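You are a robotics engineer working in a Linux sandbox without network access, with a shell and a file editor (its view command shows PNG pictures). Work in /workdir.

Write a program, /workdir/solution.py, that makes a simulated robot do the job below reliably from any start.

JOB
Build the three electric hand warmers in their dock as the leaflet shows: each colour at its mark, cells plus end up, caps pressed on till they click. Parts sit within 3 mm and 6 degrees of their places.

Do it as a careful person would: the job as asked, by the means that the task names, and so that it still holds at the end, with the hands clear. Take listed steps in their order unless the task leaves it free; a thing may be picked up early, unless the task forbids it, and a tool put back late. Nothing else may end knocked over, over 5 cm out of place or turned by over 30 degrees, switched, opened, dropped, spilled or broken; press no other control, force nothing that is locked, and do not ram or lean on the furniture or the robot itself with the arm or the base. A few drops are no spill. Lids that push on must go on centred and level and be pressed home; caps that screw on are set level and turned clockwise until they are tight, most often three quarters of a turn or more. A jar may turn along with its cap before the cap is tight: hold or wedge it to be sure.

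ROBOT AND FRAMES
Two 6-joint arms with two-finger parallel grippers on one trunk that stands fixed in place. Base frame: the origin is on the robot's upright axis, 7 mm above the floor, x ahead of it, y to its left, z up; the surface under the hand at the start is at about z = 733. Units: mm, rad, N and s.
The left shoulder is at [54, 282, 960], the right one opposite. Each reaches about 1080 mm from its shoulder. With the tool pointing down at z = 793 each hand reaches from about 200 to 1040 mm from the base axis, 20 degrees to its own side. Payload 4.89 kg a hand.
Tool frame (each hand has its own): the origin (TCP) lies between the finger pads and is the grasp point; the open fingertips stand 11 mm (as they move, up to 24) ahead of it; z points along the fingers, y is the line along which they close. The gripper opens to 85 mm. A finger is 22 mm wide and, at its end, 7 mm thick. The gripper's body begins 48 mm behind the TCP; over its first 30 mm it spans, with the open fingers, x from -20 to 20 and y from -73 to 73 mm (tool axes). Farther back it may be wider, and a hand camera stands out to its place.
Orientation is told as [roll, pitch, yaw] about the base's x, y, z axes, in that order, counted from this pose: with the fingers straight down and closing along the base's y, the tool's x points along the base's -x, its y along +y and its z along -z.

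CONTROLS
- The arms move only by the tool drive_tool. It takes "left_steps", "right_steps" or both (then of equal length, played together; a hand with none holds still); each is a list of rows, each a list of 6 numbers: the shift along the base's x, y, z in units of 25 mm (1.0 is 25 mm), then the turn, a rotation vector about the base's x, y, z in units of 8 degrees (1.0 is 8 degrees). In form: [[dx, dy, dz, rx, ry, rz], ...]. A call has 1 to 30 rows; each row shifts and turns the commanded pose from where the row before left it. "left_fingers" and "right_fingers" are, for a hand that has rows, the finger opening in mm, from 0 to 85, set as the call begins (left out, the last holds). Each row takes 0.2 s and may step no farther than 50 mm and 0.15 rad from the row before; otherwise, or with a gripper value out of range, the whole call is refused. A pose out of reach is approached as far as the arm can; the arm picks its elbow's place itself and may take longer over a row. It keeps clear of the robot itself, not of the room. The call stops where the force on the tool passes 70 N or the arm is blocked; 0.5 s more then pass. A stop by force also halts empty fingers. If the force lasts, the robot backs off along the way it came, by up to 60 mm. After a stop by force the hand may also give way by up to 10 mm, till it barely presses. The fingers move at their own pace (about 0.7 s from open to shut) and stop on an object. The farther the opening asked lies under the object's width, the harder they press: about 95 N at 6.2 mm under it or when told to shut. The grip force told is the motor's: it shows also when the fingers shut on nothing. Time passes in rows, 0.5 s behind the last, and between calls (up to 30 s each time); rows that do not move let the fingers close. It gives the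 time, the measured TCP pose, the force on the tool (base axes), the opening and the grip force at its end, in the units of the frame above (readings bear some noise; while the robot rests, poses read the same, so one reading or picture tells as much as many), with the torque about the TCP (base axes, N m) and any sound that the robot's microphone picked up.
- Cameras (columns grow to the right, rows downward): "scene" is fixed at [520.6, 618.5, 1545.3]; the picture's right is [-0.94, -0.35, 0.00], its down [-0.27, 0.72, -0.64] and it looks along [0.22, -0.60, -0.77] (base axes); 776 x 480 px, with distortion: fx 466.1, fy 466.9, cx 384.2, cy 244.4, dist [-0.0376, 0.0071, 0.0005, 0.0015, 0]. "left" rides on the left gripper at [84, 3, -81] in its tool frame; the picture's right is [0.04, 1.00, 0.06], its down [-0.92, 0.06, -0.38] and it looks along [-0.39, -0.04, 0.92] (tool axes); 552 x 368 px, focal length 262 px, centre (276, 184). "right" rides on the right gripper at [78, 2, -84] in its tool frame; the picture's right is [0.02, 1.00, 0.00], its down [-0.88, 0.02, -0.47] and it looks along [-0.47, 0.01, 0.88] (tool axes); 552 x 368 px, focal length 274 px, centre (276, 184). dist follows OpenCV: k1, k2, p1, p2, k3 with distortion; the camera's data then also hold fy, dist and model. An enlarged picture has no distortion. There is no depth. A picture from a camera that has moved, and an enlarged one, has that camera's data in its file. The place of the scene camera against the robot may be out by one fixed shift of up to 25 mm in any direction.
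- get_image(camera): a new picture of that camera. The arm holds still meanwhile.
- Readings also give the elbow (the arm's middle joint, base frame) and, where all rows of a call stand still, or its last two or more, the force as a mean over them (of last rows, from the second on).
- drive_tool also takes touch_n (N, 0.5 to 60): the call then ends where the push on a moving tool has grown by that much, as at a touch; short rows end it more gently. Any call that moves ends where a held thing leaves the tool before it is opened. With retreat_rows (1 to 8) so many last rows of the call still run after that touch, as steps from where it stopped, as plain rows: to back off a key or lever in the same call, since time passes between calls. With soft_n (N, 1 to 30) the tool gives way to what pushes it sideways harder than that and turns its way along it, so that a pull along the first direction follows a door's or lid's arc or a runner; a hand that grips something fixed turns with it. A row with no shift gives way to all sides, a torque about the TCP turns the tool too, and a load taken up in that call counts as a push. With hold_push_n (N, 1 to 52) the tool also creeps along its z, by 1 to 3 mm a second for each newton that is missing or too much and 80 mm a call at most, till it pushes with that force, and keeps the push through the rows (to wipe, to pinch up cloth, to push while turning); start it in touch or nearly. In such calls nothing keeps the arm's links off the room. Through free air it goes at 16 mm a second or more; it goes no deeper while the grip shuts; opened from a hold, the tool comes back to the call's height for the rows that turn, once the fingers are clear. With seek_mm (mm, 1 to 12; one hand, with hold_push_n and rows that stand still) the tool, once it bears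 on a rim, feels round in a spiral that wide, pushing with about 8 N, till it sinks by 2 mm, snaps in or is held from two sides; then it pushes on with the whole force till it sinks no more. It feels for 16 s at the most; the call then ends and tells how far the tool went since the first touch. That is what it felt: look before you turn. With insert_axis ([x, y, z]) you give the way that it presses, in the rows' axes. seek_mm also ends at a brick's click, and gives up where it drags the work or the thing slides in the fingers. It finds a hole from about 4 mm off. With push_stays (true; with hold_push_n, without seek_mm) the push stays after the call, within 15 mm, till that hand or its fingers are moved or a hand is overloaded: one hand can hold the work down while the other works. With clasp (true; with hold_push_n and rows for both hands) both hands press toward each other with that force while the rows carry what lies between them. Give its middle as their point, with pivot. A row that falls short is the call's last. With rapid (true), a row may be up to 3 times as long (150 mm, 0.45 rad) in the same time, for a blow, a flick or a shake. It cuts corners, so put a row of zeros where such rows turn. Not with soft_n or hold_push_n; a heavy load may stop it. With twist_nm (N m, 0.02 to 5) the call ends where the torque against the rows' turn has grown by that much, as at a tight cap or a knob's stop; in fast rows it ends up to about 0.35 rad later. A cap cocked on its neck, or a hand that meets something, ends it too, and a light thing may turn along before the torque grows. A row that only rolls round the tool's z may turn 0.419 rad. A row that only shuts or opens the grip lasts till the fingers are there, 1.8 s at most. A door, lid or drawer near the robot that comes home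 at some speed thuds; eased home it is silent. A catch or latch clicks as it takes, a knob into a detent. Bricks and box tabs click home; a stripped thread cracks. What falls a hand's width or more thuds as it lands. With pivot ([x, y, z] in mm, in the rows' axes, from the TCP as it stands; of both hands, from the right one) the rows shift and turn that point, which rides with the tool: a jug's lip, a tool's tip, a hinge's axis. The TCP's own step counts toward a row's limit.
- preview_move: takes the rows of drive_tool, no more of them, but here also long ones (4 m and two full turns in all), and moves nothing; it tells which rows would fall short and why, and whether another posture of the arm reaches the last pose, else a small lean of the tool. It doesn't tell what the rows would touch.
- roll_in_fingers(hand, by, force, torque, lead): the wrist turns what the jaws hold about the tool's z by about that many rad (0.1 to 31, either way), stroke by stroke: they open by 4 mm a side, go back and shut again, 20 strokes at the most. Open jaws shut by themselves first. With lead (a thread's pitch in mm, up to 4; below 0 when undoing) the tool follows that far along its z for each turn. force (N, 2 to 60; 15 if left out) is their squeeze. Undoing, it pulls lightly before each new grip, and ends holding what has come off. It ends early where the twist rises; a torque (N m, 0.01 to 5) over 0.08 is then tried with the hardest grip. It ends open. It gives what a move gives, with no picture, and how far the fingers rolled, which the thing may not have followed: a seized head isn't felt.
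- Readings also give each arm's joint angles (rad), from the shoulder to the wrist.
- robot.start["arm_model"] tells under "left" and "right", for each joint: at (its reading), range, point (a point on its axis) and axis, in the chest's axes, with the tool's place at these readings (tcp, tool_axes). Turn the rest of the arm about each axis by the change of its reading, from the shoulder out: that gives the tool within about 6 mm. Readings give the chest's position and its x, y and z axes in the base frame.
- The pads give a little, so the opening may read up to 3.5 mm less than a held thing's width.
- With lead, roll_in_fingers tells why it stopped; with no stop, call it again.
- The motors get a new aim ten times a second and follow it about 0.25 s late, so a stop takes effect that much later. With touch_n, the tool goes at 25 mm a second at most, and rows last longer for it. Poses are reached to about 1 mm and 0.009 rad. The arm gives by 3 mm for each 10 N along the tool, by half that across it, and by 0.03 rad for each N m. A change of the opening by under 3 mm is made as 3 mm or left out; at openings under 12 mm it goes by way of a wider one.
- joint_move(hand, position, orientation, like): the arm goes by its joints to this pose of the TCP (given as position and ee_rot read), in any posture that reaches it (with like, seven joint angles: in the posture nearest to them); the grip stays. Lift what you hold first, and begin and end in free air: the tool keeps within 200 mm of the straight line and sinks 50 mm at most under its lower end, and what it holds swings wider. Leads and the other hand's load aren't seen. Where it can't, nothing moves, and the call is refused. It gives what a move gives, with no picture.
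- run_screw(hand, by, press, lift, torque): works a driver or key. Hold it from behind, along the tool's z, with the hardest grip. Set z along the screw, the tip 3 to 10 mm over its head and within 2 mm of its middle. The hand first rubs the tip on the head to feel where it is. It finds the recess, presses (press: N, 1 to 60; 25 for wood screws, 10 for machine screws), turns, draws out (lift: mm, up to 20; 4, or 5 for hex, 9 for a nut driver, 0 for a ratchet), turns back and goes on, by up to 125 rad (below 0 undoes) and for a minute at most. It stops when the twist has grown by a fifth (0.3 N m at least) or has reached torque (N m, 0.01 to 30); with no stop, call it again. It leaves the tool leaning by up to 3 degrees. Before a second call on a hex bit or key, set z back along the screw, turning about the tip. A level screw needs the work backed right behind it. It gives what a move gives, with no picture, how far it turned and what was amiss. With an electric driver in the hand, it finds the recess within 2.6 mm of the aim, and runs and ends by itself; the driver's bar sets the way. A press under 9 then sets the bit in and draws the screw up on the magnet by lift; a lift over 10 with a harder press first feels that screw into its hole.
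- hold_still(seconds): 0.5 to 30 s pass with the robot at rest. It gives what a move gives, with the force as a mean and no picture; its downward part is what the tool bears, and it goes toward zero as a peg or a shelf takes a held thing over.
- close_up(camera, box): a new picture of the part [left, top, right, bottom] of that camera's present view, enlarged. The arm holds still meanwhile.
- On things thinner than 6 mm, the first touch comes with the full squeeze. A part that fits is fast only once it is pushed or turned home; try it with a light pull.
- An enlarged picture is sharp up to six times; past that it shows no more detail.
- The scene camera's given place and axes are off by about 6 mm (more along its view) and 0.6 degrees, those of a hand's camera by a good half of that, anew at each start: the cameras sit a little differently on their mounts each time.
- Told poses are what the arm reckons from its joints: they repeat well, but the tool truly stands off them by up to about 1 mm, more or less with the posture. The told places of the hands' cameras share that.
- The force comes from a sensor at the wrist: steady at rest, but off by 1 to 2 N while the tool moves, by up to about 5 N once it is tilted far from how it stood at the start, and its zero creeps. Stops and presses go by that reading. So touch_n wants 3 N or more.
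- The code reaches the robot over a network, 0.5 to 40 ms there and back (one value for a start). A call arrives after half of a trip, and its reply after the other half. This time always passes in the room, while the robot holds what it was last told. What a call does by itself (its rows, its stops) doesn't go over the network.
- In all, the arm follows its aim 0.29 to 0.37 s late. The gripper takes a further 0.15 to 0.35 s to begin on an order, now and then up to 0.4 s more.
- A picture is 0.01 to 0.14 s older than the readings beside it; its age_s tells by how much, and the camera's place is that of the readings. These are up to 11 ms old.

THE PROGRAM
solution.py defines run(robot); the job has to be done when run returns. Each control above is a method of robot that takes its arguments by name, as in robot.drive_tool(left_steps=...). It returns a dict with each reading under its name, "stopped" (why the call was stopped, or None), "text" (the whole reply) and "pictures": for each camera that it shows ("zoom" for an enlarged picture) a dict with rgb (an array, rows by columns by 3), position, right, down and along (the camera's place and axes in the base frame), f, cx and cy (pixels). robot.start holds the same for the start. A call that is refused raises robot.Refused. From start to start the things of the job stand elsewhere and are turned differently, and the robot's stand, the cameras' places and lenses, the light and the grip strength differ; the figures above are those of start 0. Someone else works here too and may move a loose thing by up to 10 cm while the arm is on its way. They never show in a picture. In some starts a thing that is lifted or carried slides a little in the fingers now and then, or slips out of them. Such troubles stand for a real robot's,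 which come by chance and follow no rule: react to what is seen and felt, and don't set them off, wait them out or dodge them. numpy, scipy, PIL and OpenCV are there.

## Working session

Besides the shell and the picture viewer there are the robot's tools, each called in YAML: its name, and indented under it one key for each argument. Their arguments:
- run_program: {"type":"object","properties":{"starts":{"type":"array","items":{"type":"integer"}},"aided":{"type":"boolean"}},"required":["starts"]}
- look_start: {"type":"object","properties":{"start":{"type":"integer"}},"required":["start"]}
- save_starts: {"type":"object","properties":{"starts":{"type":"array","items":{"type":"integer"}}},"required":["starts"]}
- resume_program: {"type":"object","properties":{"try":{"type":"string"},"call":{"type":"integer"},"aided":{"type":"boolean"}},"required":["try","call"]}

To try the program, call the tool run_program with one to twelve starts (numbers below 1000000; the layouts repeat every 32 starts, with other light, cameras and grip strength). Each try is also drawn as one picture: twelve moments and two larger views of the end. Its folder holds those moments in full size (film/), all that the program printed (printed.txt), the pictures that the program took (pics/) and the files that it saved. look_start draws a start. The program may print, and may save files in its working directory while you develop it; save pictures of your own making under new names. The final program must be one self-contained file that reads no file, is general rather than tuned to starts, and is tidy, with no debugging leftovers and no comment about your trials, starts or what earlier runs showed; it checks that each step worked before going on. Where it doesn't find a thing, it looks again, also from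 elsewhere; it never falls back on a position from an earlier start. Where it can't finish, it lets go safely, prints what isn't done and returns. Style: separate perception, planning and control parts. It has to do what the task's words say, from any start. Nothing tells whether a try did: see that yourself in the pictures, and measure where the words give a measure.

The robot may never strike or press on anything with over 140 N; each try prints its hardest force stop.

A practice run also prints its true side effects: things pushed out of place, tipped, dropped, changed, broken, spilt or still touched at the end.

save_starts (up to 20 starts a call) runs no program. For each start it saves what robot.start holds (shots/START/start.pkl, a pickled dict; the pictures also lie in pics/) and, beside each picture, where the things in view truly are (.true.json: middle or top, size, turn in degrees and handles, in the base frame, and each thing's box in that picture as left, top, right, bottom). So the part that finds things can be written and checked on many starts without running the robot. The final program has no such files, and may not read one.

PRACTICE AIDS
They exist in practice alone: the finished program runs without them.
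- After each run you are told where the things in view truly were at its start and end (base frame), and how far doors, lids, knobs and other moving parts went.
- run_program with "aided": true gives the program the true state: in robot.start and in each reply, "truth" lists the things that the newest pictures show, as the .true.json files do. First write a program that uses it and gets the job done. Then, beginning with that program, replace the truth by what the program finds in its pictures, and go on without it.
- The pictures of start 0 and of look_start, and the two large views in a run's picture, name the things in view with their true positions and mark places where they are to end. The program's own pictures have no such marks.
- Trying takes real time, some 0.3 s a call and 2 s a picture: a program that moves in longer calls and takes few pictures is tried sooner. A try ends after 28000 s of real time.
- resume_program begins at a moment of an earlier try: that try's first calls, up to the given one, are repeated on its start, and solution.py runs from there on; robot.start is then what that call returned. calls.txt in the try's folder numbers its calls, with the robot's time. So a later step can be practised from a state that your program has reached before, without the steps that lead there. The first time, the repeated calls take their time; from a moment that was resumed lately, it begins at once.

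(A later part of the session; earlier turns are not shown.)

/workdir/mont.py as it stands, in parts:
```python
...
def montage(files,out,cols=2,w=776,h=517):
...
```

```bash
cd /workdir && ls && ls runs && cat exp/base.py && cat solution.py | tail -90
```

```text
exp
mont.py
pics
runs
shots
solution.py
start0
tmp
truthlib.py
002_start0
003_start0
004_start0
005_start0
006_start0
007_start0
008_start0
008_start1
008_start10
008_start2
008_start3
008_start6
008_start7
008_start9
import numpy as np, time, pickle
from scipy.spatial.transform import Rotation as Rot
np.set_printoptions(precision=2, suppress=True, linewidth=160)
R0=np.diag([-1.,1.,-1.])
def down(yaw=0,pitch=0,roll=0):
    return Rot.from_euler('xyz',[roll,pitch,yaw],degrees=True).as_matrix()@R0
class Arm:
    def __init__(s,robot,side):
        s.robot=robot; s.side=side; s.take(robot.start)
    def take(s,r):
        s.r=r; g=lambda k:r[s.side+'_'+k]
        s.pos=np.array(g('position'),float); s.R=Rot.from_euler('xyz',g('ee_rot')).as_matrix()@R0
        s.F=np.array(g('contact_force')); s.T=np.array(g('wrist_torque')); s.op=g('opening'); s.gf=g('finger_force'); s.q=np.array(g('joint angles'))
    def rows(s,rows,fingers=None,**kw):
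        a={s.side+'_steps':[[float(v) for v in r] for r in rows]}
        if fingers is not None: a[s.side+'_fingers']=float(fingers)
        r=s.robot.drive_tool(**a,**kw); s.take(r)
        extra=[l[:150] for l in r['text'].split('\n') if not l.startswith(('left_','right_','chest','clock','left joints','right joints'))]
        print(s.side,'t',r['clock'],s.pos,np.degrees(r[s.side+'_ee_rot']),'F',s.F,'T',s.T,'op',s.op,s.gf,extra)
        return r
    def move(s,pos,R=None,fingers=None,step=45,tail=0,**kw):
        R=s.R if R is None else R
        d=np.array(pos,float)-s.pos; w=Rot.from_matrix(R@s.R.T).as_rotvec()
        n=int(max(1,np.ceil(np.linalg.norm(d)/step),np.ceil(np.linalg.norm(w)/0.14)))
        row=np.r_[d/25/n,np.degrees(w)/8/n]
        rows=[row]*n+[np.zeros(6)]*tail
        while rows:
            r=s.rows(rows[:30],fingers,**kw); rows=rows[30:]
            if r['stopped']: break
        return r
    def by(s,d,**kw):
        d=np.array(d,float); step=kw.pop('step',45); tail=kw.pop('tail',0)
        n=int(max(1,np.ceil(np.linalg.norm(d)/step)))
        return s.rows([np.r_[d/25/n,0,0,0]]*n+[np.zeros(6)]*tail,**kw)
    def grip(s,w): return s.rows([np.zeros(6)],w)
    def pic(s):
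        return s.robot.get_image(camera=s.side)['pictures'][s.side]
    def zoom(s,box):
        return s.robot.close_up(camera=s.side,box=[int(v) for v in box])['pictures']['zoom']
def proj(p,X):
    d=np.array(X,float)-p['position']; z=d@p['along']
    return np.array([p['cx']+p['f']*(d@p['right'])/z,p['cy']+p['f']*(d@p['down'])/z])
def mount(arm):
    p=arm.robot.start['pictures'][arm.side]; a=Arm(arm.robot,arm.side)
    return a.R.T@(p['position']-a.pos), a.R.T@np.c_[p['right'],p['down'],p['along']], p['f']
def campose(arm):
    t,C,f=mount(arm); C=arm.R@C
    return dict(position=arm.pos+arm.R@t,right=C[:,0],down=C[:,1],along=C[:,2],f=f,cx=276,cy=184)
def aim(arm,X,R,dist,v=-0.25,**kw):
    t,C,f=mount(arm); d=R@C@np.array([0,v,1.]); d/=np.linalg.norm(d)
    arm.move(np.array(X)-d*dist-R@t,R,**kw)
def snap(arm,X,rad):
    p=campose(arm); u,v=proj(p,X); h=rad*p['f']/((np.array(X)-p['position'])@p['along'])
    return arm.zoom([max(0,u-1.5*h),max(0,v-h),min(552,u+1.5*h),min(368,v+h)])
def fine(A,pos,R,n=4,**kw):
    A.move(pos,R,**kw)
    for i in range(n):
        e=np.array(pos)-A.pos; w=np.degrees(Rot.from_matrix(R@A.R.T).as_rotvec())
        print('    err',e,w)
        if np.abs(e).max()<0.15 and np.abs(w).max()<0.12: break
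        A.move(pos,R)
import numpy as np, time, pickle
from scipy.spatial.transform import Rotation as Rot
np.set_printoptions(precision=2, suppress=True, linewidth=160)
R0=np.diag([-1.,1.,-1.])
def down(yaw=0,pitch=0,roll=0):
    return Rot.from_euler('xyz',[roll,pitch,yaw],degrees=True).as_matrix()@R0
class Arm:
    def __init__(s,robot,side):
        s.robot=robot; s.side=side; s.take(robot.start)
    def take(s,r):
        s.r=r; g=lambda k:r[s.side+'_'+k]
        s.pos=np.array(g('position'),float); s.R=Rot.from_euler('xyz',g('ee_rot')).as_matrix()@R0
        s.F=np.array(g('contact_force')); s.T=np.array(g('wrist_torque')); s.op=g('opening'); s.gf=g('finger_force'); s.q=np.array(g('joint angles'))
    def rows(s,rows,fingers=None,**kw):
        a={s.side+'_steps':[[float(v) for v in r] for r in rows]}
        if fingers is not None: a[s.side+'_fingers']=float(fingers)
        r=s.robot.drive_tool(**a,**kw); s.take(r)
        extra=[l[:150] for l in r['text'].split('\n') if not l.startswith(('left_','right_','chest','clock','left joints','right joints'))]
        if extra: print(s.side,'t',r['clock'],s.pos,np.degrees(r[s.side+'_ee_rot']),'F',s.F,'T',s.T,'op',s.op,s.gf,extra)
        return r
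    def move(s,pos,R=None,fingers=None,step=45,tail=0,**kw):
        R=s.R if R is None else R
        d=np.array(pos,float)-s.pos; w=Rot.from_matrix(R@s.R.T).as_rotvec()
        n=int(max(1,np.ceil(np.linalg.norm(d)/step),np.ceil(np.linalg.norm(w)/0.14)))
        row=np.r_[d/25/n,np.degrees(w)/8/n]
        rows=[row]*n+[np.zeros(6)]*tail
        while rows:
            r=s.rows(rows[:30],fingers,**kw); rows=rows[30:]
            if r['stopped']: break
        return r
    def by(s,d,**kw):
        d=np.array(d,float); step=kw.pop('step',45); tail=kw.pop('tail',0)
        n=int(max(1,np.ceil(np.linalg.norm(d)/step)))
        return s.rows([np.r_[d/25/n,0,0,0]]*n+[np.zeros(6)]*tail,**kw)
    def grip(s,w): return s.rows([np.zeros(6)],w)
    def pic(s):
        return s.robot.get_image(camera=s.side)['pictures'][s.side]
    def zoom(s,box):
        return s.robot.close_up(camera=s.side,box=[int(v) for v in box])['pictures']['zoom']
def proj(p,X):
    d=np.array(X,float)-p['position']; z=d@p['along']
    return np.array([p['cx']+p['f']*(d@p['right'])/z,p['cy']+p['f']*(d@p['down'])/z])
def mount(arm):
    p=arm.robot.start['pictures'][arm.side]; a=Arm(arm.robot,arm.side)
    return a.R.T@(p['position']-a.pos), a.R.T@np.c_[p['right'],p['down'],p['along']], p['f']
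def campose(arm):
    t,C,f=mount(arm); C=arm.R@C
    return dict(position=arm.pos+arm.R@t,right=C[:,0],down=C[:,1],along=C[:,2],f=f,cx=276,cy=184)
def aim(arm,X,R,dist,v=-0.25,**kw):
    t,C,f=mount(arm); d=R@C@np.array([0,v,1.]); d/=np.linalg.norm(d)
    arm.move(np.array(X)-d*dist-R@t,R,**kw)
def snap(arm,X,rad):
    p=campose(arm); u,v=proj(p,X); h=rad*p['f']/((np.array(X)-p['position'])@p['along'])
    return arm.zoom([max(0,u-1.5*h),max(0,v-h),min(552,u+1.5*h),min(368,v+h)])
def fine(A,pos,R,n=4,**kw):
    A.move(pos,R,**kw)
    for i in range(n):
        e=np.array(pos)-A.pos; w=np.degrees(Rot.from_matrix(R@A.R.T).as_rotvec())
        print('    err',e,w)
        if np.abs(e).max()<0.15 and np.abs(w).max()<0.12: break
        A.move(pos,R)
def reach(side,p,R):
    sg=1 if side=='left' else -1
    p5=p-242*R[:,2]; b=np.array([60,420*sg,960]); h=(p5-b)[:2]; az=np.arctan2(h[1],h[0])+sg*np.arcsin(134.0/np.linalg.norm(h))
    e=np.array([np.cos(az),np.sin(az),0]); n=np.array([-e[1],e[0],0]); u=np.cross(R[:,2],n); u/=np.linalg.norm(u); p4=p5-100*u
    return np.hypot((p4-b)@e,(p4-b)[2])
def run(robot):
    L=Arm(robot,'left'); R=Arm(robot,'right')
    S=[]; T={}
    def keep(tag,A):
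        r=robot.get_image(camera=A.side)
        for t in r['truth']: T[(t['name'],tuple(t['centre']))]=t
        S.append(dict(tag=tag,side=A.side,pos=A.pos.copy(),R=A.R.copy(),op=A.op,pic=r['pictures'][A.side]))
    def go(A,p,yaw,pitch=0):
        p=np.array(p,float); b=np.array([60,420 if A.side=='left' else -420,p[2]])
        while reach(A.side,p,down(yaw,pitch))>800: p+=(b-p)*0.005
        y0=np.degrees(A.r[A.side+'_ee_rot'][2])
        if abs(yaw-y0)>170: A.move((p+A.pos)/2,down((yaw+y0)/2))
        A.move(p,down(yaw,pitch),tail=2,step=49)
    tr=robot.start['truth']
    cl=np.mean([t['centre'] for t in tr if t['name'].split()[-1] in('core','shell','cap')],0)[:2]
    cr=np.mean([t['centre'] for t in tr if t['name'].split()[-1] in('cell','bridge')],0)[:2]
    mid=(cl+cr)/2; u=(cl-cr)/np.linalg.norm(cl-cr); n=np.array([u[1],-u[0]]); y0=np.degrees(np.arctan2(n[1],n[0]))
    for A,sg in ((L,1),(R,-1)):
        go(A,[500,sg*330-60,1120],-sg*15,-10); keep('look',A)
    for A,sg in ((L,1),(R,-1)):
        for t,d,yaw in [(420,-230,0),(250,-230,0),(80,-230,0),(80,-90,0),(250,-90,0),(420,-90,0),(420,50,0),(250,50,0),(80,50,0),(150,50,-140),(290,50,-140),(400,20,-120)]:
            go(A,[*(mid+sg*t*u+d*n),1010],y0+sg*yaw); keep('survey',A)
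        go(A,[500,sg*330-60,1120],0)
    pickle.dump((S,list(T.values()),robot.start),open('S.pkl','wb'))
```

```bash
cd /workdir && cat exp/meas.py && cat truthlib.py mont.py && cat exp/e6.py
```

```text
import numpy as np, cv2, pickle, sys
sys.path.insert(0,'/workdir')
from scipy.spatial.transform import Rotation as Rot
from scipy.spatial import ConvexHull
from scipy.optimize import least_squares
from mont import montage
np.set_printoptions(precision=2, suppress=True, linewidth=160)
def rr(L,W,r,z,x=0,y=0,n=6):
    r=max(r,0.01); out=[]
    for k,(sx,sy) in enumerate([(1,1),(-1,1),(-1,-1),(1,-1)]):
        a=np.pi/2*(k+np.arange(n+1)/n)
        out.append(np.c_[x+sx*(L/2-r)+r*np.cos(a),y+sy*(W/2-r)+r*np.sin(a),np.full(n+1,z)])
    return np.vstack(out)
def circ(d,z,x=0,y=0):
    a=np.arange(32)*np.pi/16
    return np.c_[x+d/2*np.cos(a),y+d/2*np.sin(a),np.full(32,z)]
class V:
    def __init__(s,e):
        p=e['pic']; s.e=e; s.rgb=p['rgb']; s.side=e['side']
        s.img=cv2.GaussianBlur(np.sqrt(p['rgb'].astype(np.float32)+4)*16,(0,0),0.7)
        s.pos=np.array(p['position']); A=np.c_[p['right'],p['down'],p['along']]; u,_,vt=np.linalg.svd(A); s.A=u@vt
        s.f=p['f']; s.c=np.array([p['cx'],p['cy']])-0.5
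    def cam(s,P):
        k=s.side[0]; c=np.array([P.get(k+a,0) for a in ('x','y','z','a','b','c')])
        return s.pos+s.A@c[:3], s.A@Rot.from_rotvec(c[3:],degrees=True).as_matrix()
    def proj(s,X,P):
        o,A=s.cam(P); d=(X-o)@A
        return s.c+P.get('pp',0)+s.f*P.get(s.side[0]+'f',1)*d[:,:2]/d[:,2:]
def world(model,P,v=None):
    sol,lines=model(P); R=Rot.from_euler('xyz',[P.get('roll',0),P.get('pitch',0),P['yaw']],degrees=True).as_matrix(); t=np.array([P['x'],P['y'],P['z']])
    if P.get('tool'): t=v.e['pos']+v.e['R']@t; R=v.e['R']@R
    return [a@R.T+t for a in sol],[a@R.T+t for a in lines]
def samples(model,P,v,gap=5):
    sol,lines=world(model,P,v); X=np.vstack(sol+lines); U=v.proj(X,P); o=v.cam(P)[0]; k=0; I=[];J=[];T=[]
    for m,a in enumerate(sol+lines):
        idx=k+(cv2.convexHull(U[k:k+len(a)].astype(np.float32),returnPoints=False).ravel() if m<len(sol) else np.arange(len(a))); k+=len(a)
        nx=np.roll(idx,-1); l=np.linalg.norm(U[nx]-U[idx],axis=1); c=np.r_[0,np.cumsum(l)]
        s=np.arange(gap/2,c[-1],gap); e=np.searchsorted(c,s)-1
        I+=[idx[e]];J+=[nx[e]];T+=[(s-c[e])/l[e]]
    I,J,T=map(np.concatenate,(I,J,T)); Q=X[I]+T[:,None]*(X[J]-X[I]); u=v.proj(Q,P)
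    ok=(u>3).all(1)&(u<[548,364]).all(1)
    for a in sol:
        E=ConvexHull(a).equations; n=E[:,:3]; h=Q@n.T+E[:,3]+0.15; d=(o-Q)@n.T
        with np.errstate(all='ignore'): t=-h/d
        ok&=~(np.where(d<0,t,0).max(1).clip(0)<np.where(d>0,t,1).min(1))
    t=U[J]-U[I]; t/=np.linalg.norm(t,axis=1)[:,None]
    return I[ok],J[ok],T[ok],u[ok],np.c_[t[:,1],-t[:,0]][ok]
def search(v,u,n,sig):
    Rr=int(3*sig+3); s=np.arange(-Rr,Rr+.1,.5); t=np.c_[-n[:,1],n[:,0]]; pr=0
    for o in (-1.5,0,1.5):
        m=(u[:,None]+n[:,None]*s[None,:,None]+o*t[:,None]).astype(np.float32)
        pr=pr+cv2.remap(v.img,m[...,0],m[...,1],cv2.INTER_CUBIC,borderMode=cv2.BORDER_REPLICATE)/3
    g=np.linalg.norm(pr[:,2:]-pr[:,:-2],axis=2); s=s[1:-1]
    pk=(g[:,1:-1]>g[:,:-2])&(g[:,1:-1]>=g[:,2:]); sc=pk*np.minimum(g[:,1:-1],15)*np.exp(-s[1:-1]**2/2/sig**2)
    k=sc.argmax(1)+1; r=np.arange(len(u)); a,b,c=g[r,k-1],g[r,k],g[r,k+1]
    off=s[k]+0.25*(a-c)/np.minimum(a-2*b+c,-1e-6)
    w=np.clip((b-2)/8,0,1)*(sc.max(1)>0.3)
    return np.where(w>0,off,0),w
def fit(model,P,free,views,sigs=(10,6,4,3,2,1.5,1.5),prior={}):
    P=dict(P); P0=dict(P)
    for sig in sigs:
        D=[]
        for v in views:
            I,J,T,u,n=samples(model,P,v); off,w=search(v,u,n,sig); D.append((v,I,J,T,u+n*off[:,None],n,w))
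        def res(x,split=False):
            Q=dict(P,**dict(zip(free,x))); out=[]; X=None
            for v,I,J,T,g,n,w in D:
                if X is None or P.get('tool'): a,b=world(model,Q,v); X=np.vstack(a+b)
                out.append(w*((v.proj(X[I]+T[:,None]*(X[J]-X[I]),Q)-g)*n).sum(1))
            if split: return out
            return np.r_[np.concatenate(out),[(Q[k]-P0.get(k,0))*0.05 for k in free]]
        r=least_squares(res,[P.get(k,0) for k in free],loss='cauchy',f_scale=sig/3,max_nfev=8,diff_step=None,x_scale='jac')
        P.update(zip(free,r.x))
    print(' '.join('%s=%.2f'%(k,P[k]) for k in free)); print('  med px',np.array([np.median(np.abs(o[o!=0])) for o in res(r.x,True)]))
    return P
def draw(model,P,v,z=1):
    I,J,T,u,n=samples(model,P,v); im=cv2.resize(v.rgb[...,::-1],None,fx=z,fy=z,interpolation=cv2.INTER_CUBIC)
    for p in u: cv2.circle(im,tuple(np.round(((p+.5)*z-.5)*16).astype(int)),10,(0,255,255),-1,cv2.LINE_AA,4)
    return im
def dock(P):
    sol=[np.vstack([rr(P['L'],P['W'],P['r'],-P['H'],P['ox'],P['oy']),rr(P['L'],P['W'],P['r'],0,P['ox'],P['oy'])])]
    lines=[rr(P['L'],P['W'],P['r'],0,P['ox'],P['oy'])]
    for k in (-1,0,1):
        lines+=[rr(P['pl'],P['pw'],0,0,k*P['pitch_'],0),rr(P['ml'],P['mw'],P['mr'],P['mz'],k*P['pitch_'],P['my'])]
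    return sol,lines
import json,glob
def truth(s):
    out={}
    for f in glob.glob(f'/workdir/shots/{s}/pics/*.true.json'):
        for t in json.load(open(f))['things']:
            out[(t['name'],tuple(t['centre']))]=t
    return sorted(out.values(),key=lambda t:(t['name'].split()[-1],t['name']))
import sys,cv2,numpy as np
def montage(files,out,cols=2,w=776,h=517):
    ims=[]
    for f in files:
        a=cv2.imread(f) if isinstance(f,str) else f
        s=min(w/a.shape[1],h/a.shape[0]); a=cv2.resize(a,None,fx=s,fy=s,interpolation=cv2.INTER_CUBIC if s>1 else cv2.INTER_AREA)
        b=np.zeros((h,w,3),np.uint8); b[:a.shape[0],:a.shape[1]]=a[:h,:w]
        if isinstance(f,str): cv2.putText(b,f.split('/')[-1][:-4],(3,14),0,0.5,(0,255,255),1)
        ims.append(b)
    while len(ims)%cols: ims.append(np.zeros((h,w,3),np.uint8))
    cv2.imwrite(out,np.vstack([np.hstack(ims[i:i+cols]) for i in range(0,len(ims),cols)]))
if __name__=='__main__':
    cols=int(sys.argv[2]); w=int(sys.argv[3])
    montage(sys.argv[4:],sys.argv[1],cols,w,w*2//3)
def reach(side,p,R):
    sg=1 if side=='left' else -1
    p5=p-242*R[:,2]; b=np.array([60,420*sg,960]); h=(p5-b)[:2]; az=np.arctan2(h[1],h[0])+sg*np.arcsin(134.0/np.linalg.norm(h))
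    e=np.array([np.cos(az),np.sin(az),0]); n=np.array([-e[1],e[0],0]); u=np.cross(R[:,2],n); u/=np.linalg.norm(u); p4=p5-100*u
    return np.hypot((p4-b)@e,(p4-b)[2])
def run(robot):
    L=Arm(robot,'left'); R=Arm(robot,'right')
    S=[]; T={}
    def keep(tag,A):
        r=robot.get_image(camera=A.side)
        for t in r['truth']: T[(t['name'],tuple(t['centre']))]=t
        S.append(dict(tag=tag,side=A.side,pos=A.pos.copy(),R=A.R.copy(),op=A.op,pic=r['pictures'][A.side]))
    def go(A,p,yaw,pitch=0):
        p=np.array(p,float); b=np.array([60,420 if A.side=='left' else -420,p[2]])
        while reach(A.side,p,down(yaw,pitch))>800: p+=(b-p)*0.005
        y0=np.degrees(A.r[A.side+'_ee_rot'][2])
        if abs(yaw-y0)>170: A.move((p+A.pos)/2,down((yaw+y0)/2))
        A.move(p,down(yaw,pitch),tail=2,step=49)
    tr=robot.start['truth']
    cl=np.mean([t['centre'] for t in tr if t['name'].split()[-1] in('core','shell','cap')],0)[:2]
    cr=np.mean([t['centre'] for t in tr if t['name'].split()[-1] in('cell','bridge')],0)[:2]
    mid=(cl+cr)/2; u=(cl-cr)/np.linalg.norm(cl-cr); n=np.array([u[1],-u[0]]); y0=np.degrees(np.arctan2(n[1],n[0]))
    for A,sg in ((L,1),(R,-1)):
        go(A,[500,sg*330-60,1120],-sg*15,-10); keep('look',A)
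    for A,sg in ((L,1),(R,-1)):
        for t,d,yaw in [(420,-230,0),(250,-230,0),(80,-230,0),(80,-90,0),(250,-90,0),(420,-90,0),(420,50,0),(250,50,0),(80,50,0),(150,50,-140),(290,50,-140),(400,20,-120)]:
            go(A,[*(mid+sg*t*u+d*n),1010],y0+sg*yaw); keep('survey',A)
        go(A,[500,sg*330-60,1120],0)
    pickle.dump((S,list(T.values()),robot.start),open('S.pkl','wb'))
```

View /workdir/start0/pics/000_scene.png

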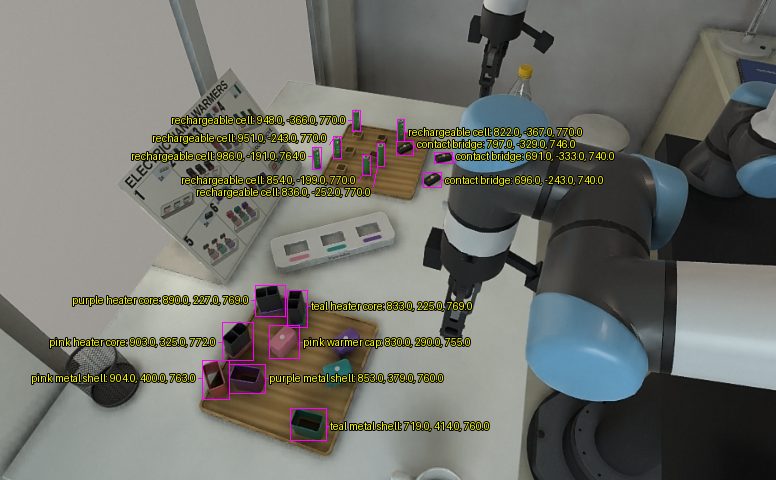

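```bash
cd /workdir && cat > tmp/v.py <<'E'
import pickle,sys
sys.path.insert(0,'/workdir')
from mont import montage
s=int(sys.argv[1]); idx=[int(i) for i in sys.argv[2].split(',')]
S,T,st=pickle.load(open(f'runs/008_start{s}/S.pkl','rb'))
montage([S[i]['pic']['rgb'][...,::-1].copy() for i in idx],'tmp/v.png',3,552,368)
print(len(T))
for t in sorted(T,key=lambda t:t['name']): print(t)
E
python3 tmp/v.py 1 0,1,3,6,9,11,12,18,21,23,24,25 | cut -c1-250
```

```text
16
{'name': 'contact bridge', 'centre': [736.0, -360.0, 754.0], 'size': [47.0, 25.0, 15.0], 'yaw': 83.0, 'tilt': 0, 'foot_top_z': [746.0, 761.0]}
{'name': 'contact bridge', 'centre': [674.0, -372.0, 754.0], 'size': [47.0, 25.0, 15.0], 'yaw': 72.0, 'tilt': 0, 'foot_top_z': [746.0, 761.0]}
{'name': 'contact bridge', 'centre': [717.0, -435.0, 754.0], 'size': [47.0, 25.0, 15.0], 'yaw': 169.0, 'tilt': 0, 'foot_top_z': [746.0, 761.0]}
{'name': 'pink heater core', 'centre': [701.0, 298.0, 785.0], 'size': [53.0, 31.0, 66.0], 'yaw': 109.0, 'tilt': 0, 'foot_top_z': [752.0, 819.0]}
{'name': 'pink metal shell', 'centre': [818.0, 397.0, 775.0], 'size': [53.0, 31.0, 46.0], 'yaw': 95.0, 'tilt': 0, 'foot_top_z': [752.0, 798.0]}
{'name': 'pink warmer cap', 'centre': [590.0, 386.0, 764.0], 'size': [53.0, 31.0, 35.0], 'yaw': 62.0, 'tilt': 0, 'foot_top_z': [746.0, 781.0]}
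{'name': 'purple heater core', 'centre': [766.0, 315.0, 785.0], 'size': [53.0, 31.0, 66.0], 'yaw': -99.0, 'tilt': 0, 'foot_top_z': [752.0, 819.0]}
{'name': 'purple metal shell', 'centre': [883.0, 219.0, 775.0], 'size': [53.0, 31.0, 46.0], 'yaw': 65.0, 'tilt': 0, 'foot_top_z': [752.0, 798.0]}
{'name': 'rechargeable cell', 'centre': [928.0, -283.0, 786.0], 'size': [19.0, 19.0, 67.0], 'yaw': -110.0, 'tilt': 0, 'foot_top_z': [752.0, 820.0]}
{'name': 'rechargeable cell', 'centre': [949.0, -317.0, 786.0], 'size': [19.0, 19.0, 67.0], 'yaw': 88.0, 'tilt': 0, 'foot_top_z': [752.0, 820.0]}
{'name': 'rechargeable cell', 'centre': [1006.0, -378.0, 786.0], 'size': [19.0, 19.0, 67.0], 'yaw': 144.0, 'tilt': 0, 'foot_top_z': [752.0, 820.0]}
{'name': 'rechargeable cell', 'centre': [897.0, -231.0, 786.0], 'size': [19.0, 19.0, 67.0], 'yaw': 22.0, 'tilt': 0, 'foot_top_z': [752.0, 820.0]}
{'name': 'rechargeable cell', 'centre': [900.0, -308.0, 786.0], 'size': [19.0, 19.0, 67.0], 'yaw': 69.0, 'tilt': 0, 'foot_top_z': [752.0, 820.0]}
{'name': 'rechargeable cell', 'centre': [903.0, -386.0, 786.0], 'size': [19.0, 19.0, 67.0], 'yaw': 129.0, 'tilt': 0, 'foot_top_z': [752.0, 820.0]}
{'name': 'teal heater core', 'centre': [882.0, 408.0, 785.0], 'size': [53.0, 31.0, 66.0], 'yaw': 44.0, 'tilt': 0, 'foot_top_z': [752.0, 819.0]}
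{'name': 'teal metal shell', 'centre': [724.0, 213.0, 777.0], 'size': [53.0, 31.0, 46.0], 'yaw': 27.0, 'tilt': 5, 'foot_top_z': [752.0, 802.0]}
```

View /workdir/tmp/v.png

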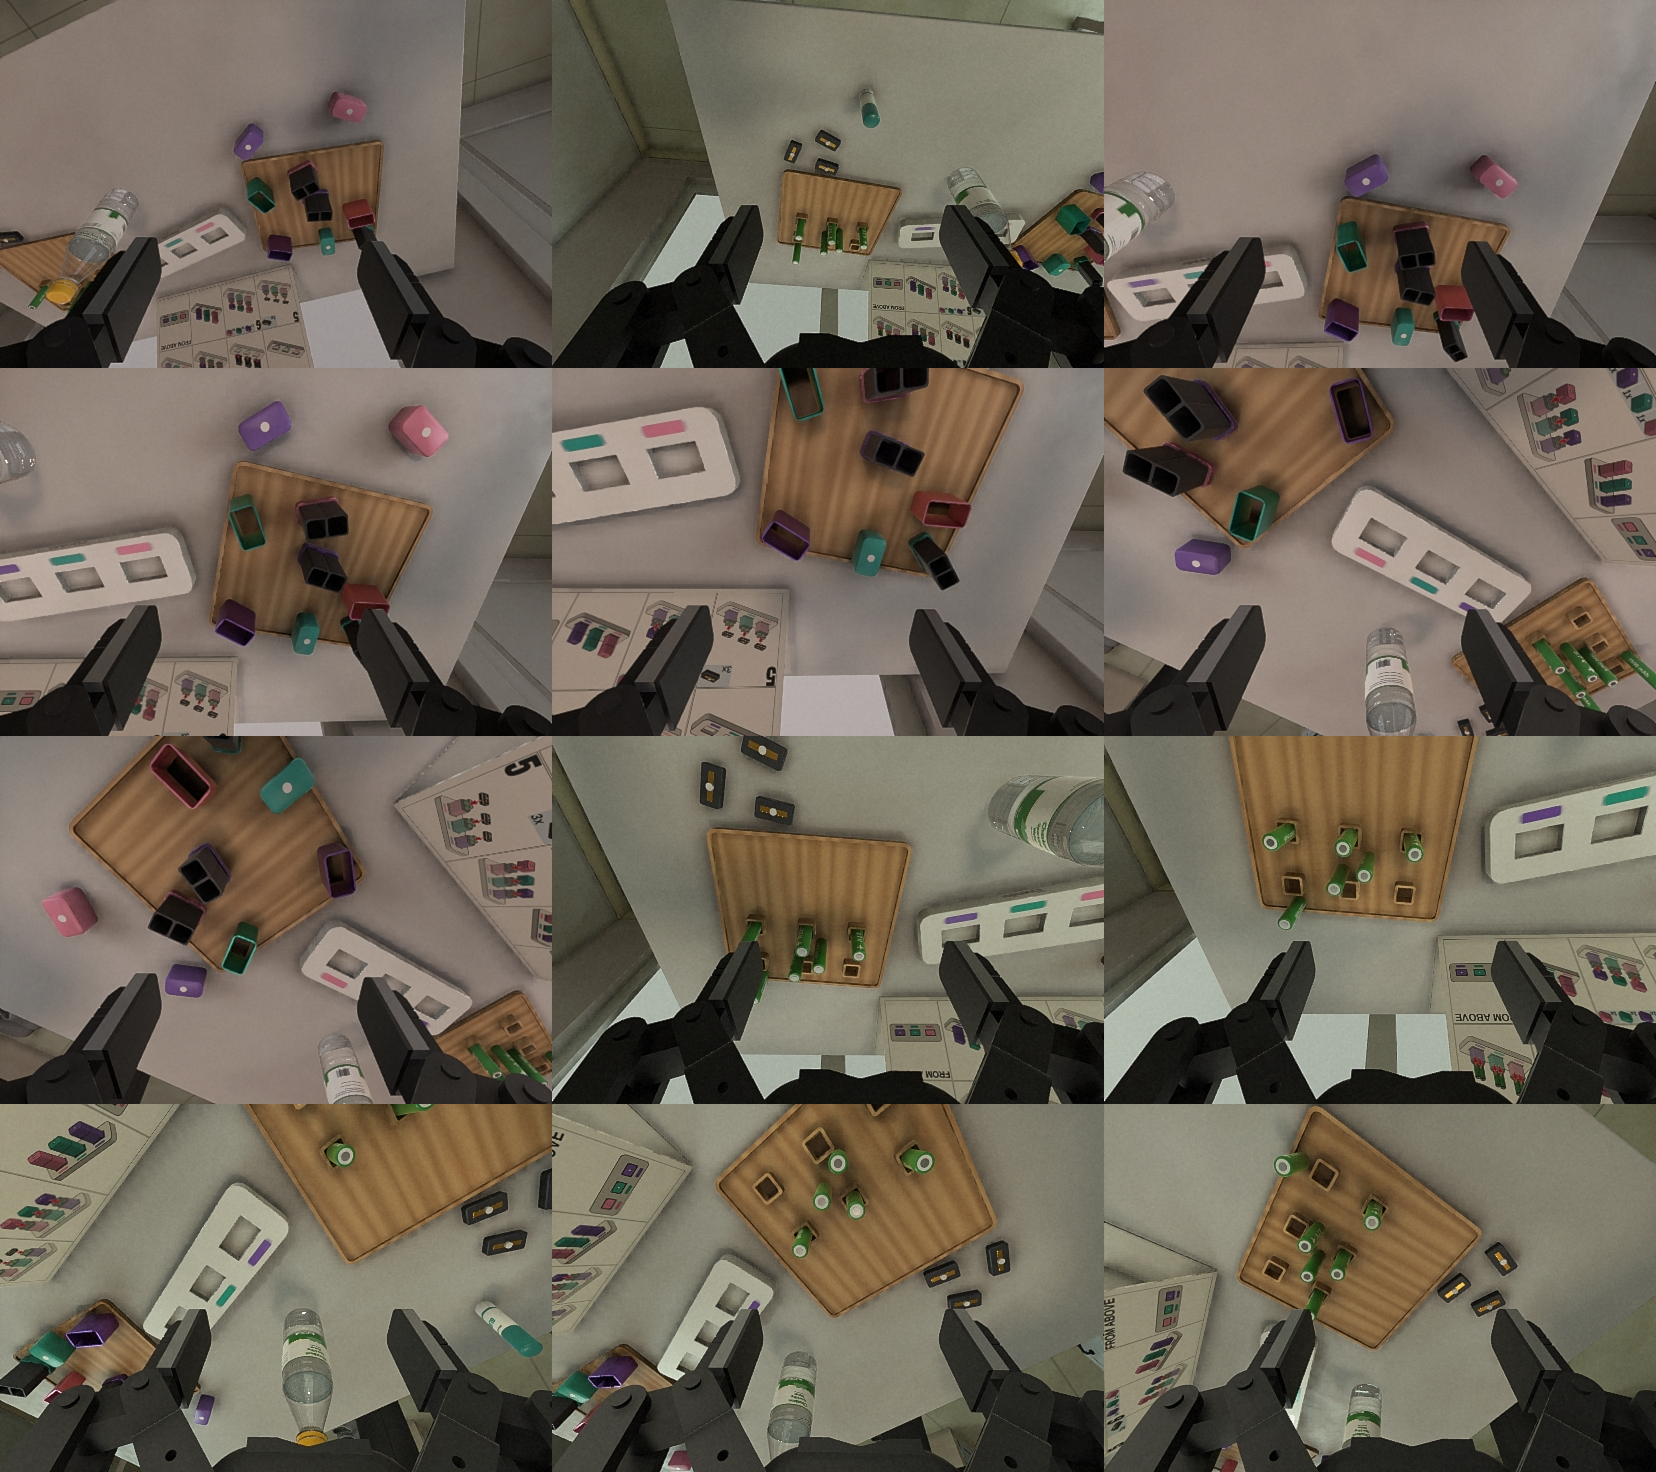

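```bash
cd /workdir && python3 - <<'E'
import pickle,numpy as np
from mont import montage
S=pickle.load(open('runs/005_start0/S.pkl','rb'))
for i in (0,1,3,4,5,26,29):
    e=S[i]; print(i,e['tag'],{k:v for k,v in e['pic'].items() if k!='rgb'})
S8,T,st=pickle.load(open('runs/008_start1/S.pkl','rb'))
print([k for k in st]); print({k:v for k,v in st['pictures']['scene'].items() if k!='rgb'})
S6=pickle.load(open('runs/006_start0/S.pkl','rb'))
print([(i,e['tag']) for i,e in enumerate(S6)])
montage([S[i]['pic']['rgb'][...,::-1].copy() for i in (0,1,14,18,19,22,23,26,29,46,50,51)],'tmp/v.png',3,552,368)
E
ls runs/008_start1 runs/008_start1/pics | head -20; du -sh runs; df -h . | tail -1
```

```text
0 fingers {'position': array([ 448.6,  270.3, 1083.5]), 'right': array([-0.0454,  0.9973, -0.0581]), 'down': array([0.9217, 0.0642, 0.3826]), 'along': array([ 0.3853, -0.0362, -0.922 ]), 'f': 261.5, 'cx': 276.0, 'cy': 184.0, 'age_s': 0.029}
1 fingers {'position': array([ 448.6,  270.3, 1083.5]), 'right': array([-0.0454,  0.9973, -0.0582]), 'down': array([0.9217, 0.0642, 0.3826]), 'along': array([ 0.3853, -0.0362, -0.922 ]), 'f': 767.8, 'cx': 293.6, 'cy': -96.4, 'age_s': 0.046}
3 dock {'position': array([ 770.7,   24.2, 1043.2]), 'right': array([-0.0451,  0.9973, -0.0584]), 'down': array([0.9213, 0.0641, 0.3836]), 'along': array([ 0.3863, -0.0364, -0.9217]), 'f': 469.4, 'cx': 276.9, 'cy': 278.2, 'age_s': 0.034}
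4 dock {'position': array([ 771.5,   27.2, 1039.5]), 'right': array([ 0.0218,  0.998 , -0.0596]), 'down': array([0.9226, 0.0028, 0.3858]), 'along': array([ 0.3851, -0.0635, -0.9207]), 'f': 464.1, 'cx': 275.1, 'cy': 277.2, 'age_s': 0.052}
5 dock {'position': array([838.9, 106.6, 981. ]), 'right': array([ 0.997 ,  0.046 , -0.0613]), 'down': array([ 0.066 , -0.9222,  0.3809]), 'along': array([-0.0391, -0.3838, -0.9226]), 'f': 400.9, 'cx': 276.0, 'cy': 184.0, 'age_s': 0.022}
26 heldcap {'position': array([802.6, 209.5, 981.5]), 'right': array([-0.9725,  0.2253, -0.0596]), 'down': array([0.186 , 0.9045, 0.3838]), 'along': array([ 0.1403,  0.3623, -0.9215]), 'f': 633.1, 'cx': 283.3, 'cy': 4.8, 'age_s': 0.022}
29 heldshell {'position': array([633.8, 410.4, 981.5]), 'right': array([-0.1326,  0.9894, -0.0593]), 'down': array([0.9131, 0.1452, 0.3812]), 'along': array([ 0.3858, -0.0037, -0.9226]), 'f': 633.1, 'cx': 283.3, 'cy': 4.8, 'age_s': 0.031}
['stopped', 'text', 'clock', 'left_position', 'left_ee_rot', 'left_contact_force', 'left_wrist_torque', 'left_opening', 'left_finger_force', 'left_joint angles', 'left_elbow', 'right_position', 'right_ee_rot', 'right_contact_force', 'right_wrist_torque', 'right_opening', 'right_finger_force', 'right_joint angles', 'right_elbow', 'chest position', 'chest axes', 'truth', 'pictures', 'arm_model']
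{'position': array([ 328. , -621.5, 1756.9]), 'right': array([ 0.8103, -0.586 ,  0.    ]), 'down': array([-0.4691, -0.6487, -0.5994]), 'along': array([ 0.3512,  0.4857, -0.8005]), 'f': 605.3, 'cx': 380.6, 'cy': 239.4, 'fy': 604.5, 'dist': array([-0.0321,  0.0074,  0.0019, -0.0008,  0.    ]), 'model': 'radial', 'age_s': 0.092}
[(0, 'grip'), (1, 'grip'), (2, 'grip'), (3, 'grip'), (4, 'overcore'), (5, 'nearcore'), (6, 'incore'), (7, 'donecore'), (8, 'overshell'), (9, 'nearshell'), (10, 'inshell'), (11, 'doneshell'), (12, 'overcell'), (13, 'nearcell'), (14, 'incell'), (15, 'donecell'), (16, 'overcell'), (17, 'nearcell'), (18, 'incell'), (19, 'donecell'), (20, 'overbridge'), (21, 'nearbridge'), (22, 'inbridge'), (23, 'donebridge'), (24, 'overcap'), (25, 'nearcap'), (26, 'incap'), (27, 'donecap'), (28, 'pressed')]
runs/008_start1:
S.pkl
calls.txt
film
film.png
pics
printed.txt
solution.py

runs/008_start1/pics:
000_left.json
000_left.png
000_right.json
000_right.png
000_scene.json
000_scene.png
002_left.json
002_left.png
004_right.json
004_right.png
351M	runs
/dev/vda        252G  1.8G   80G   3% /
```

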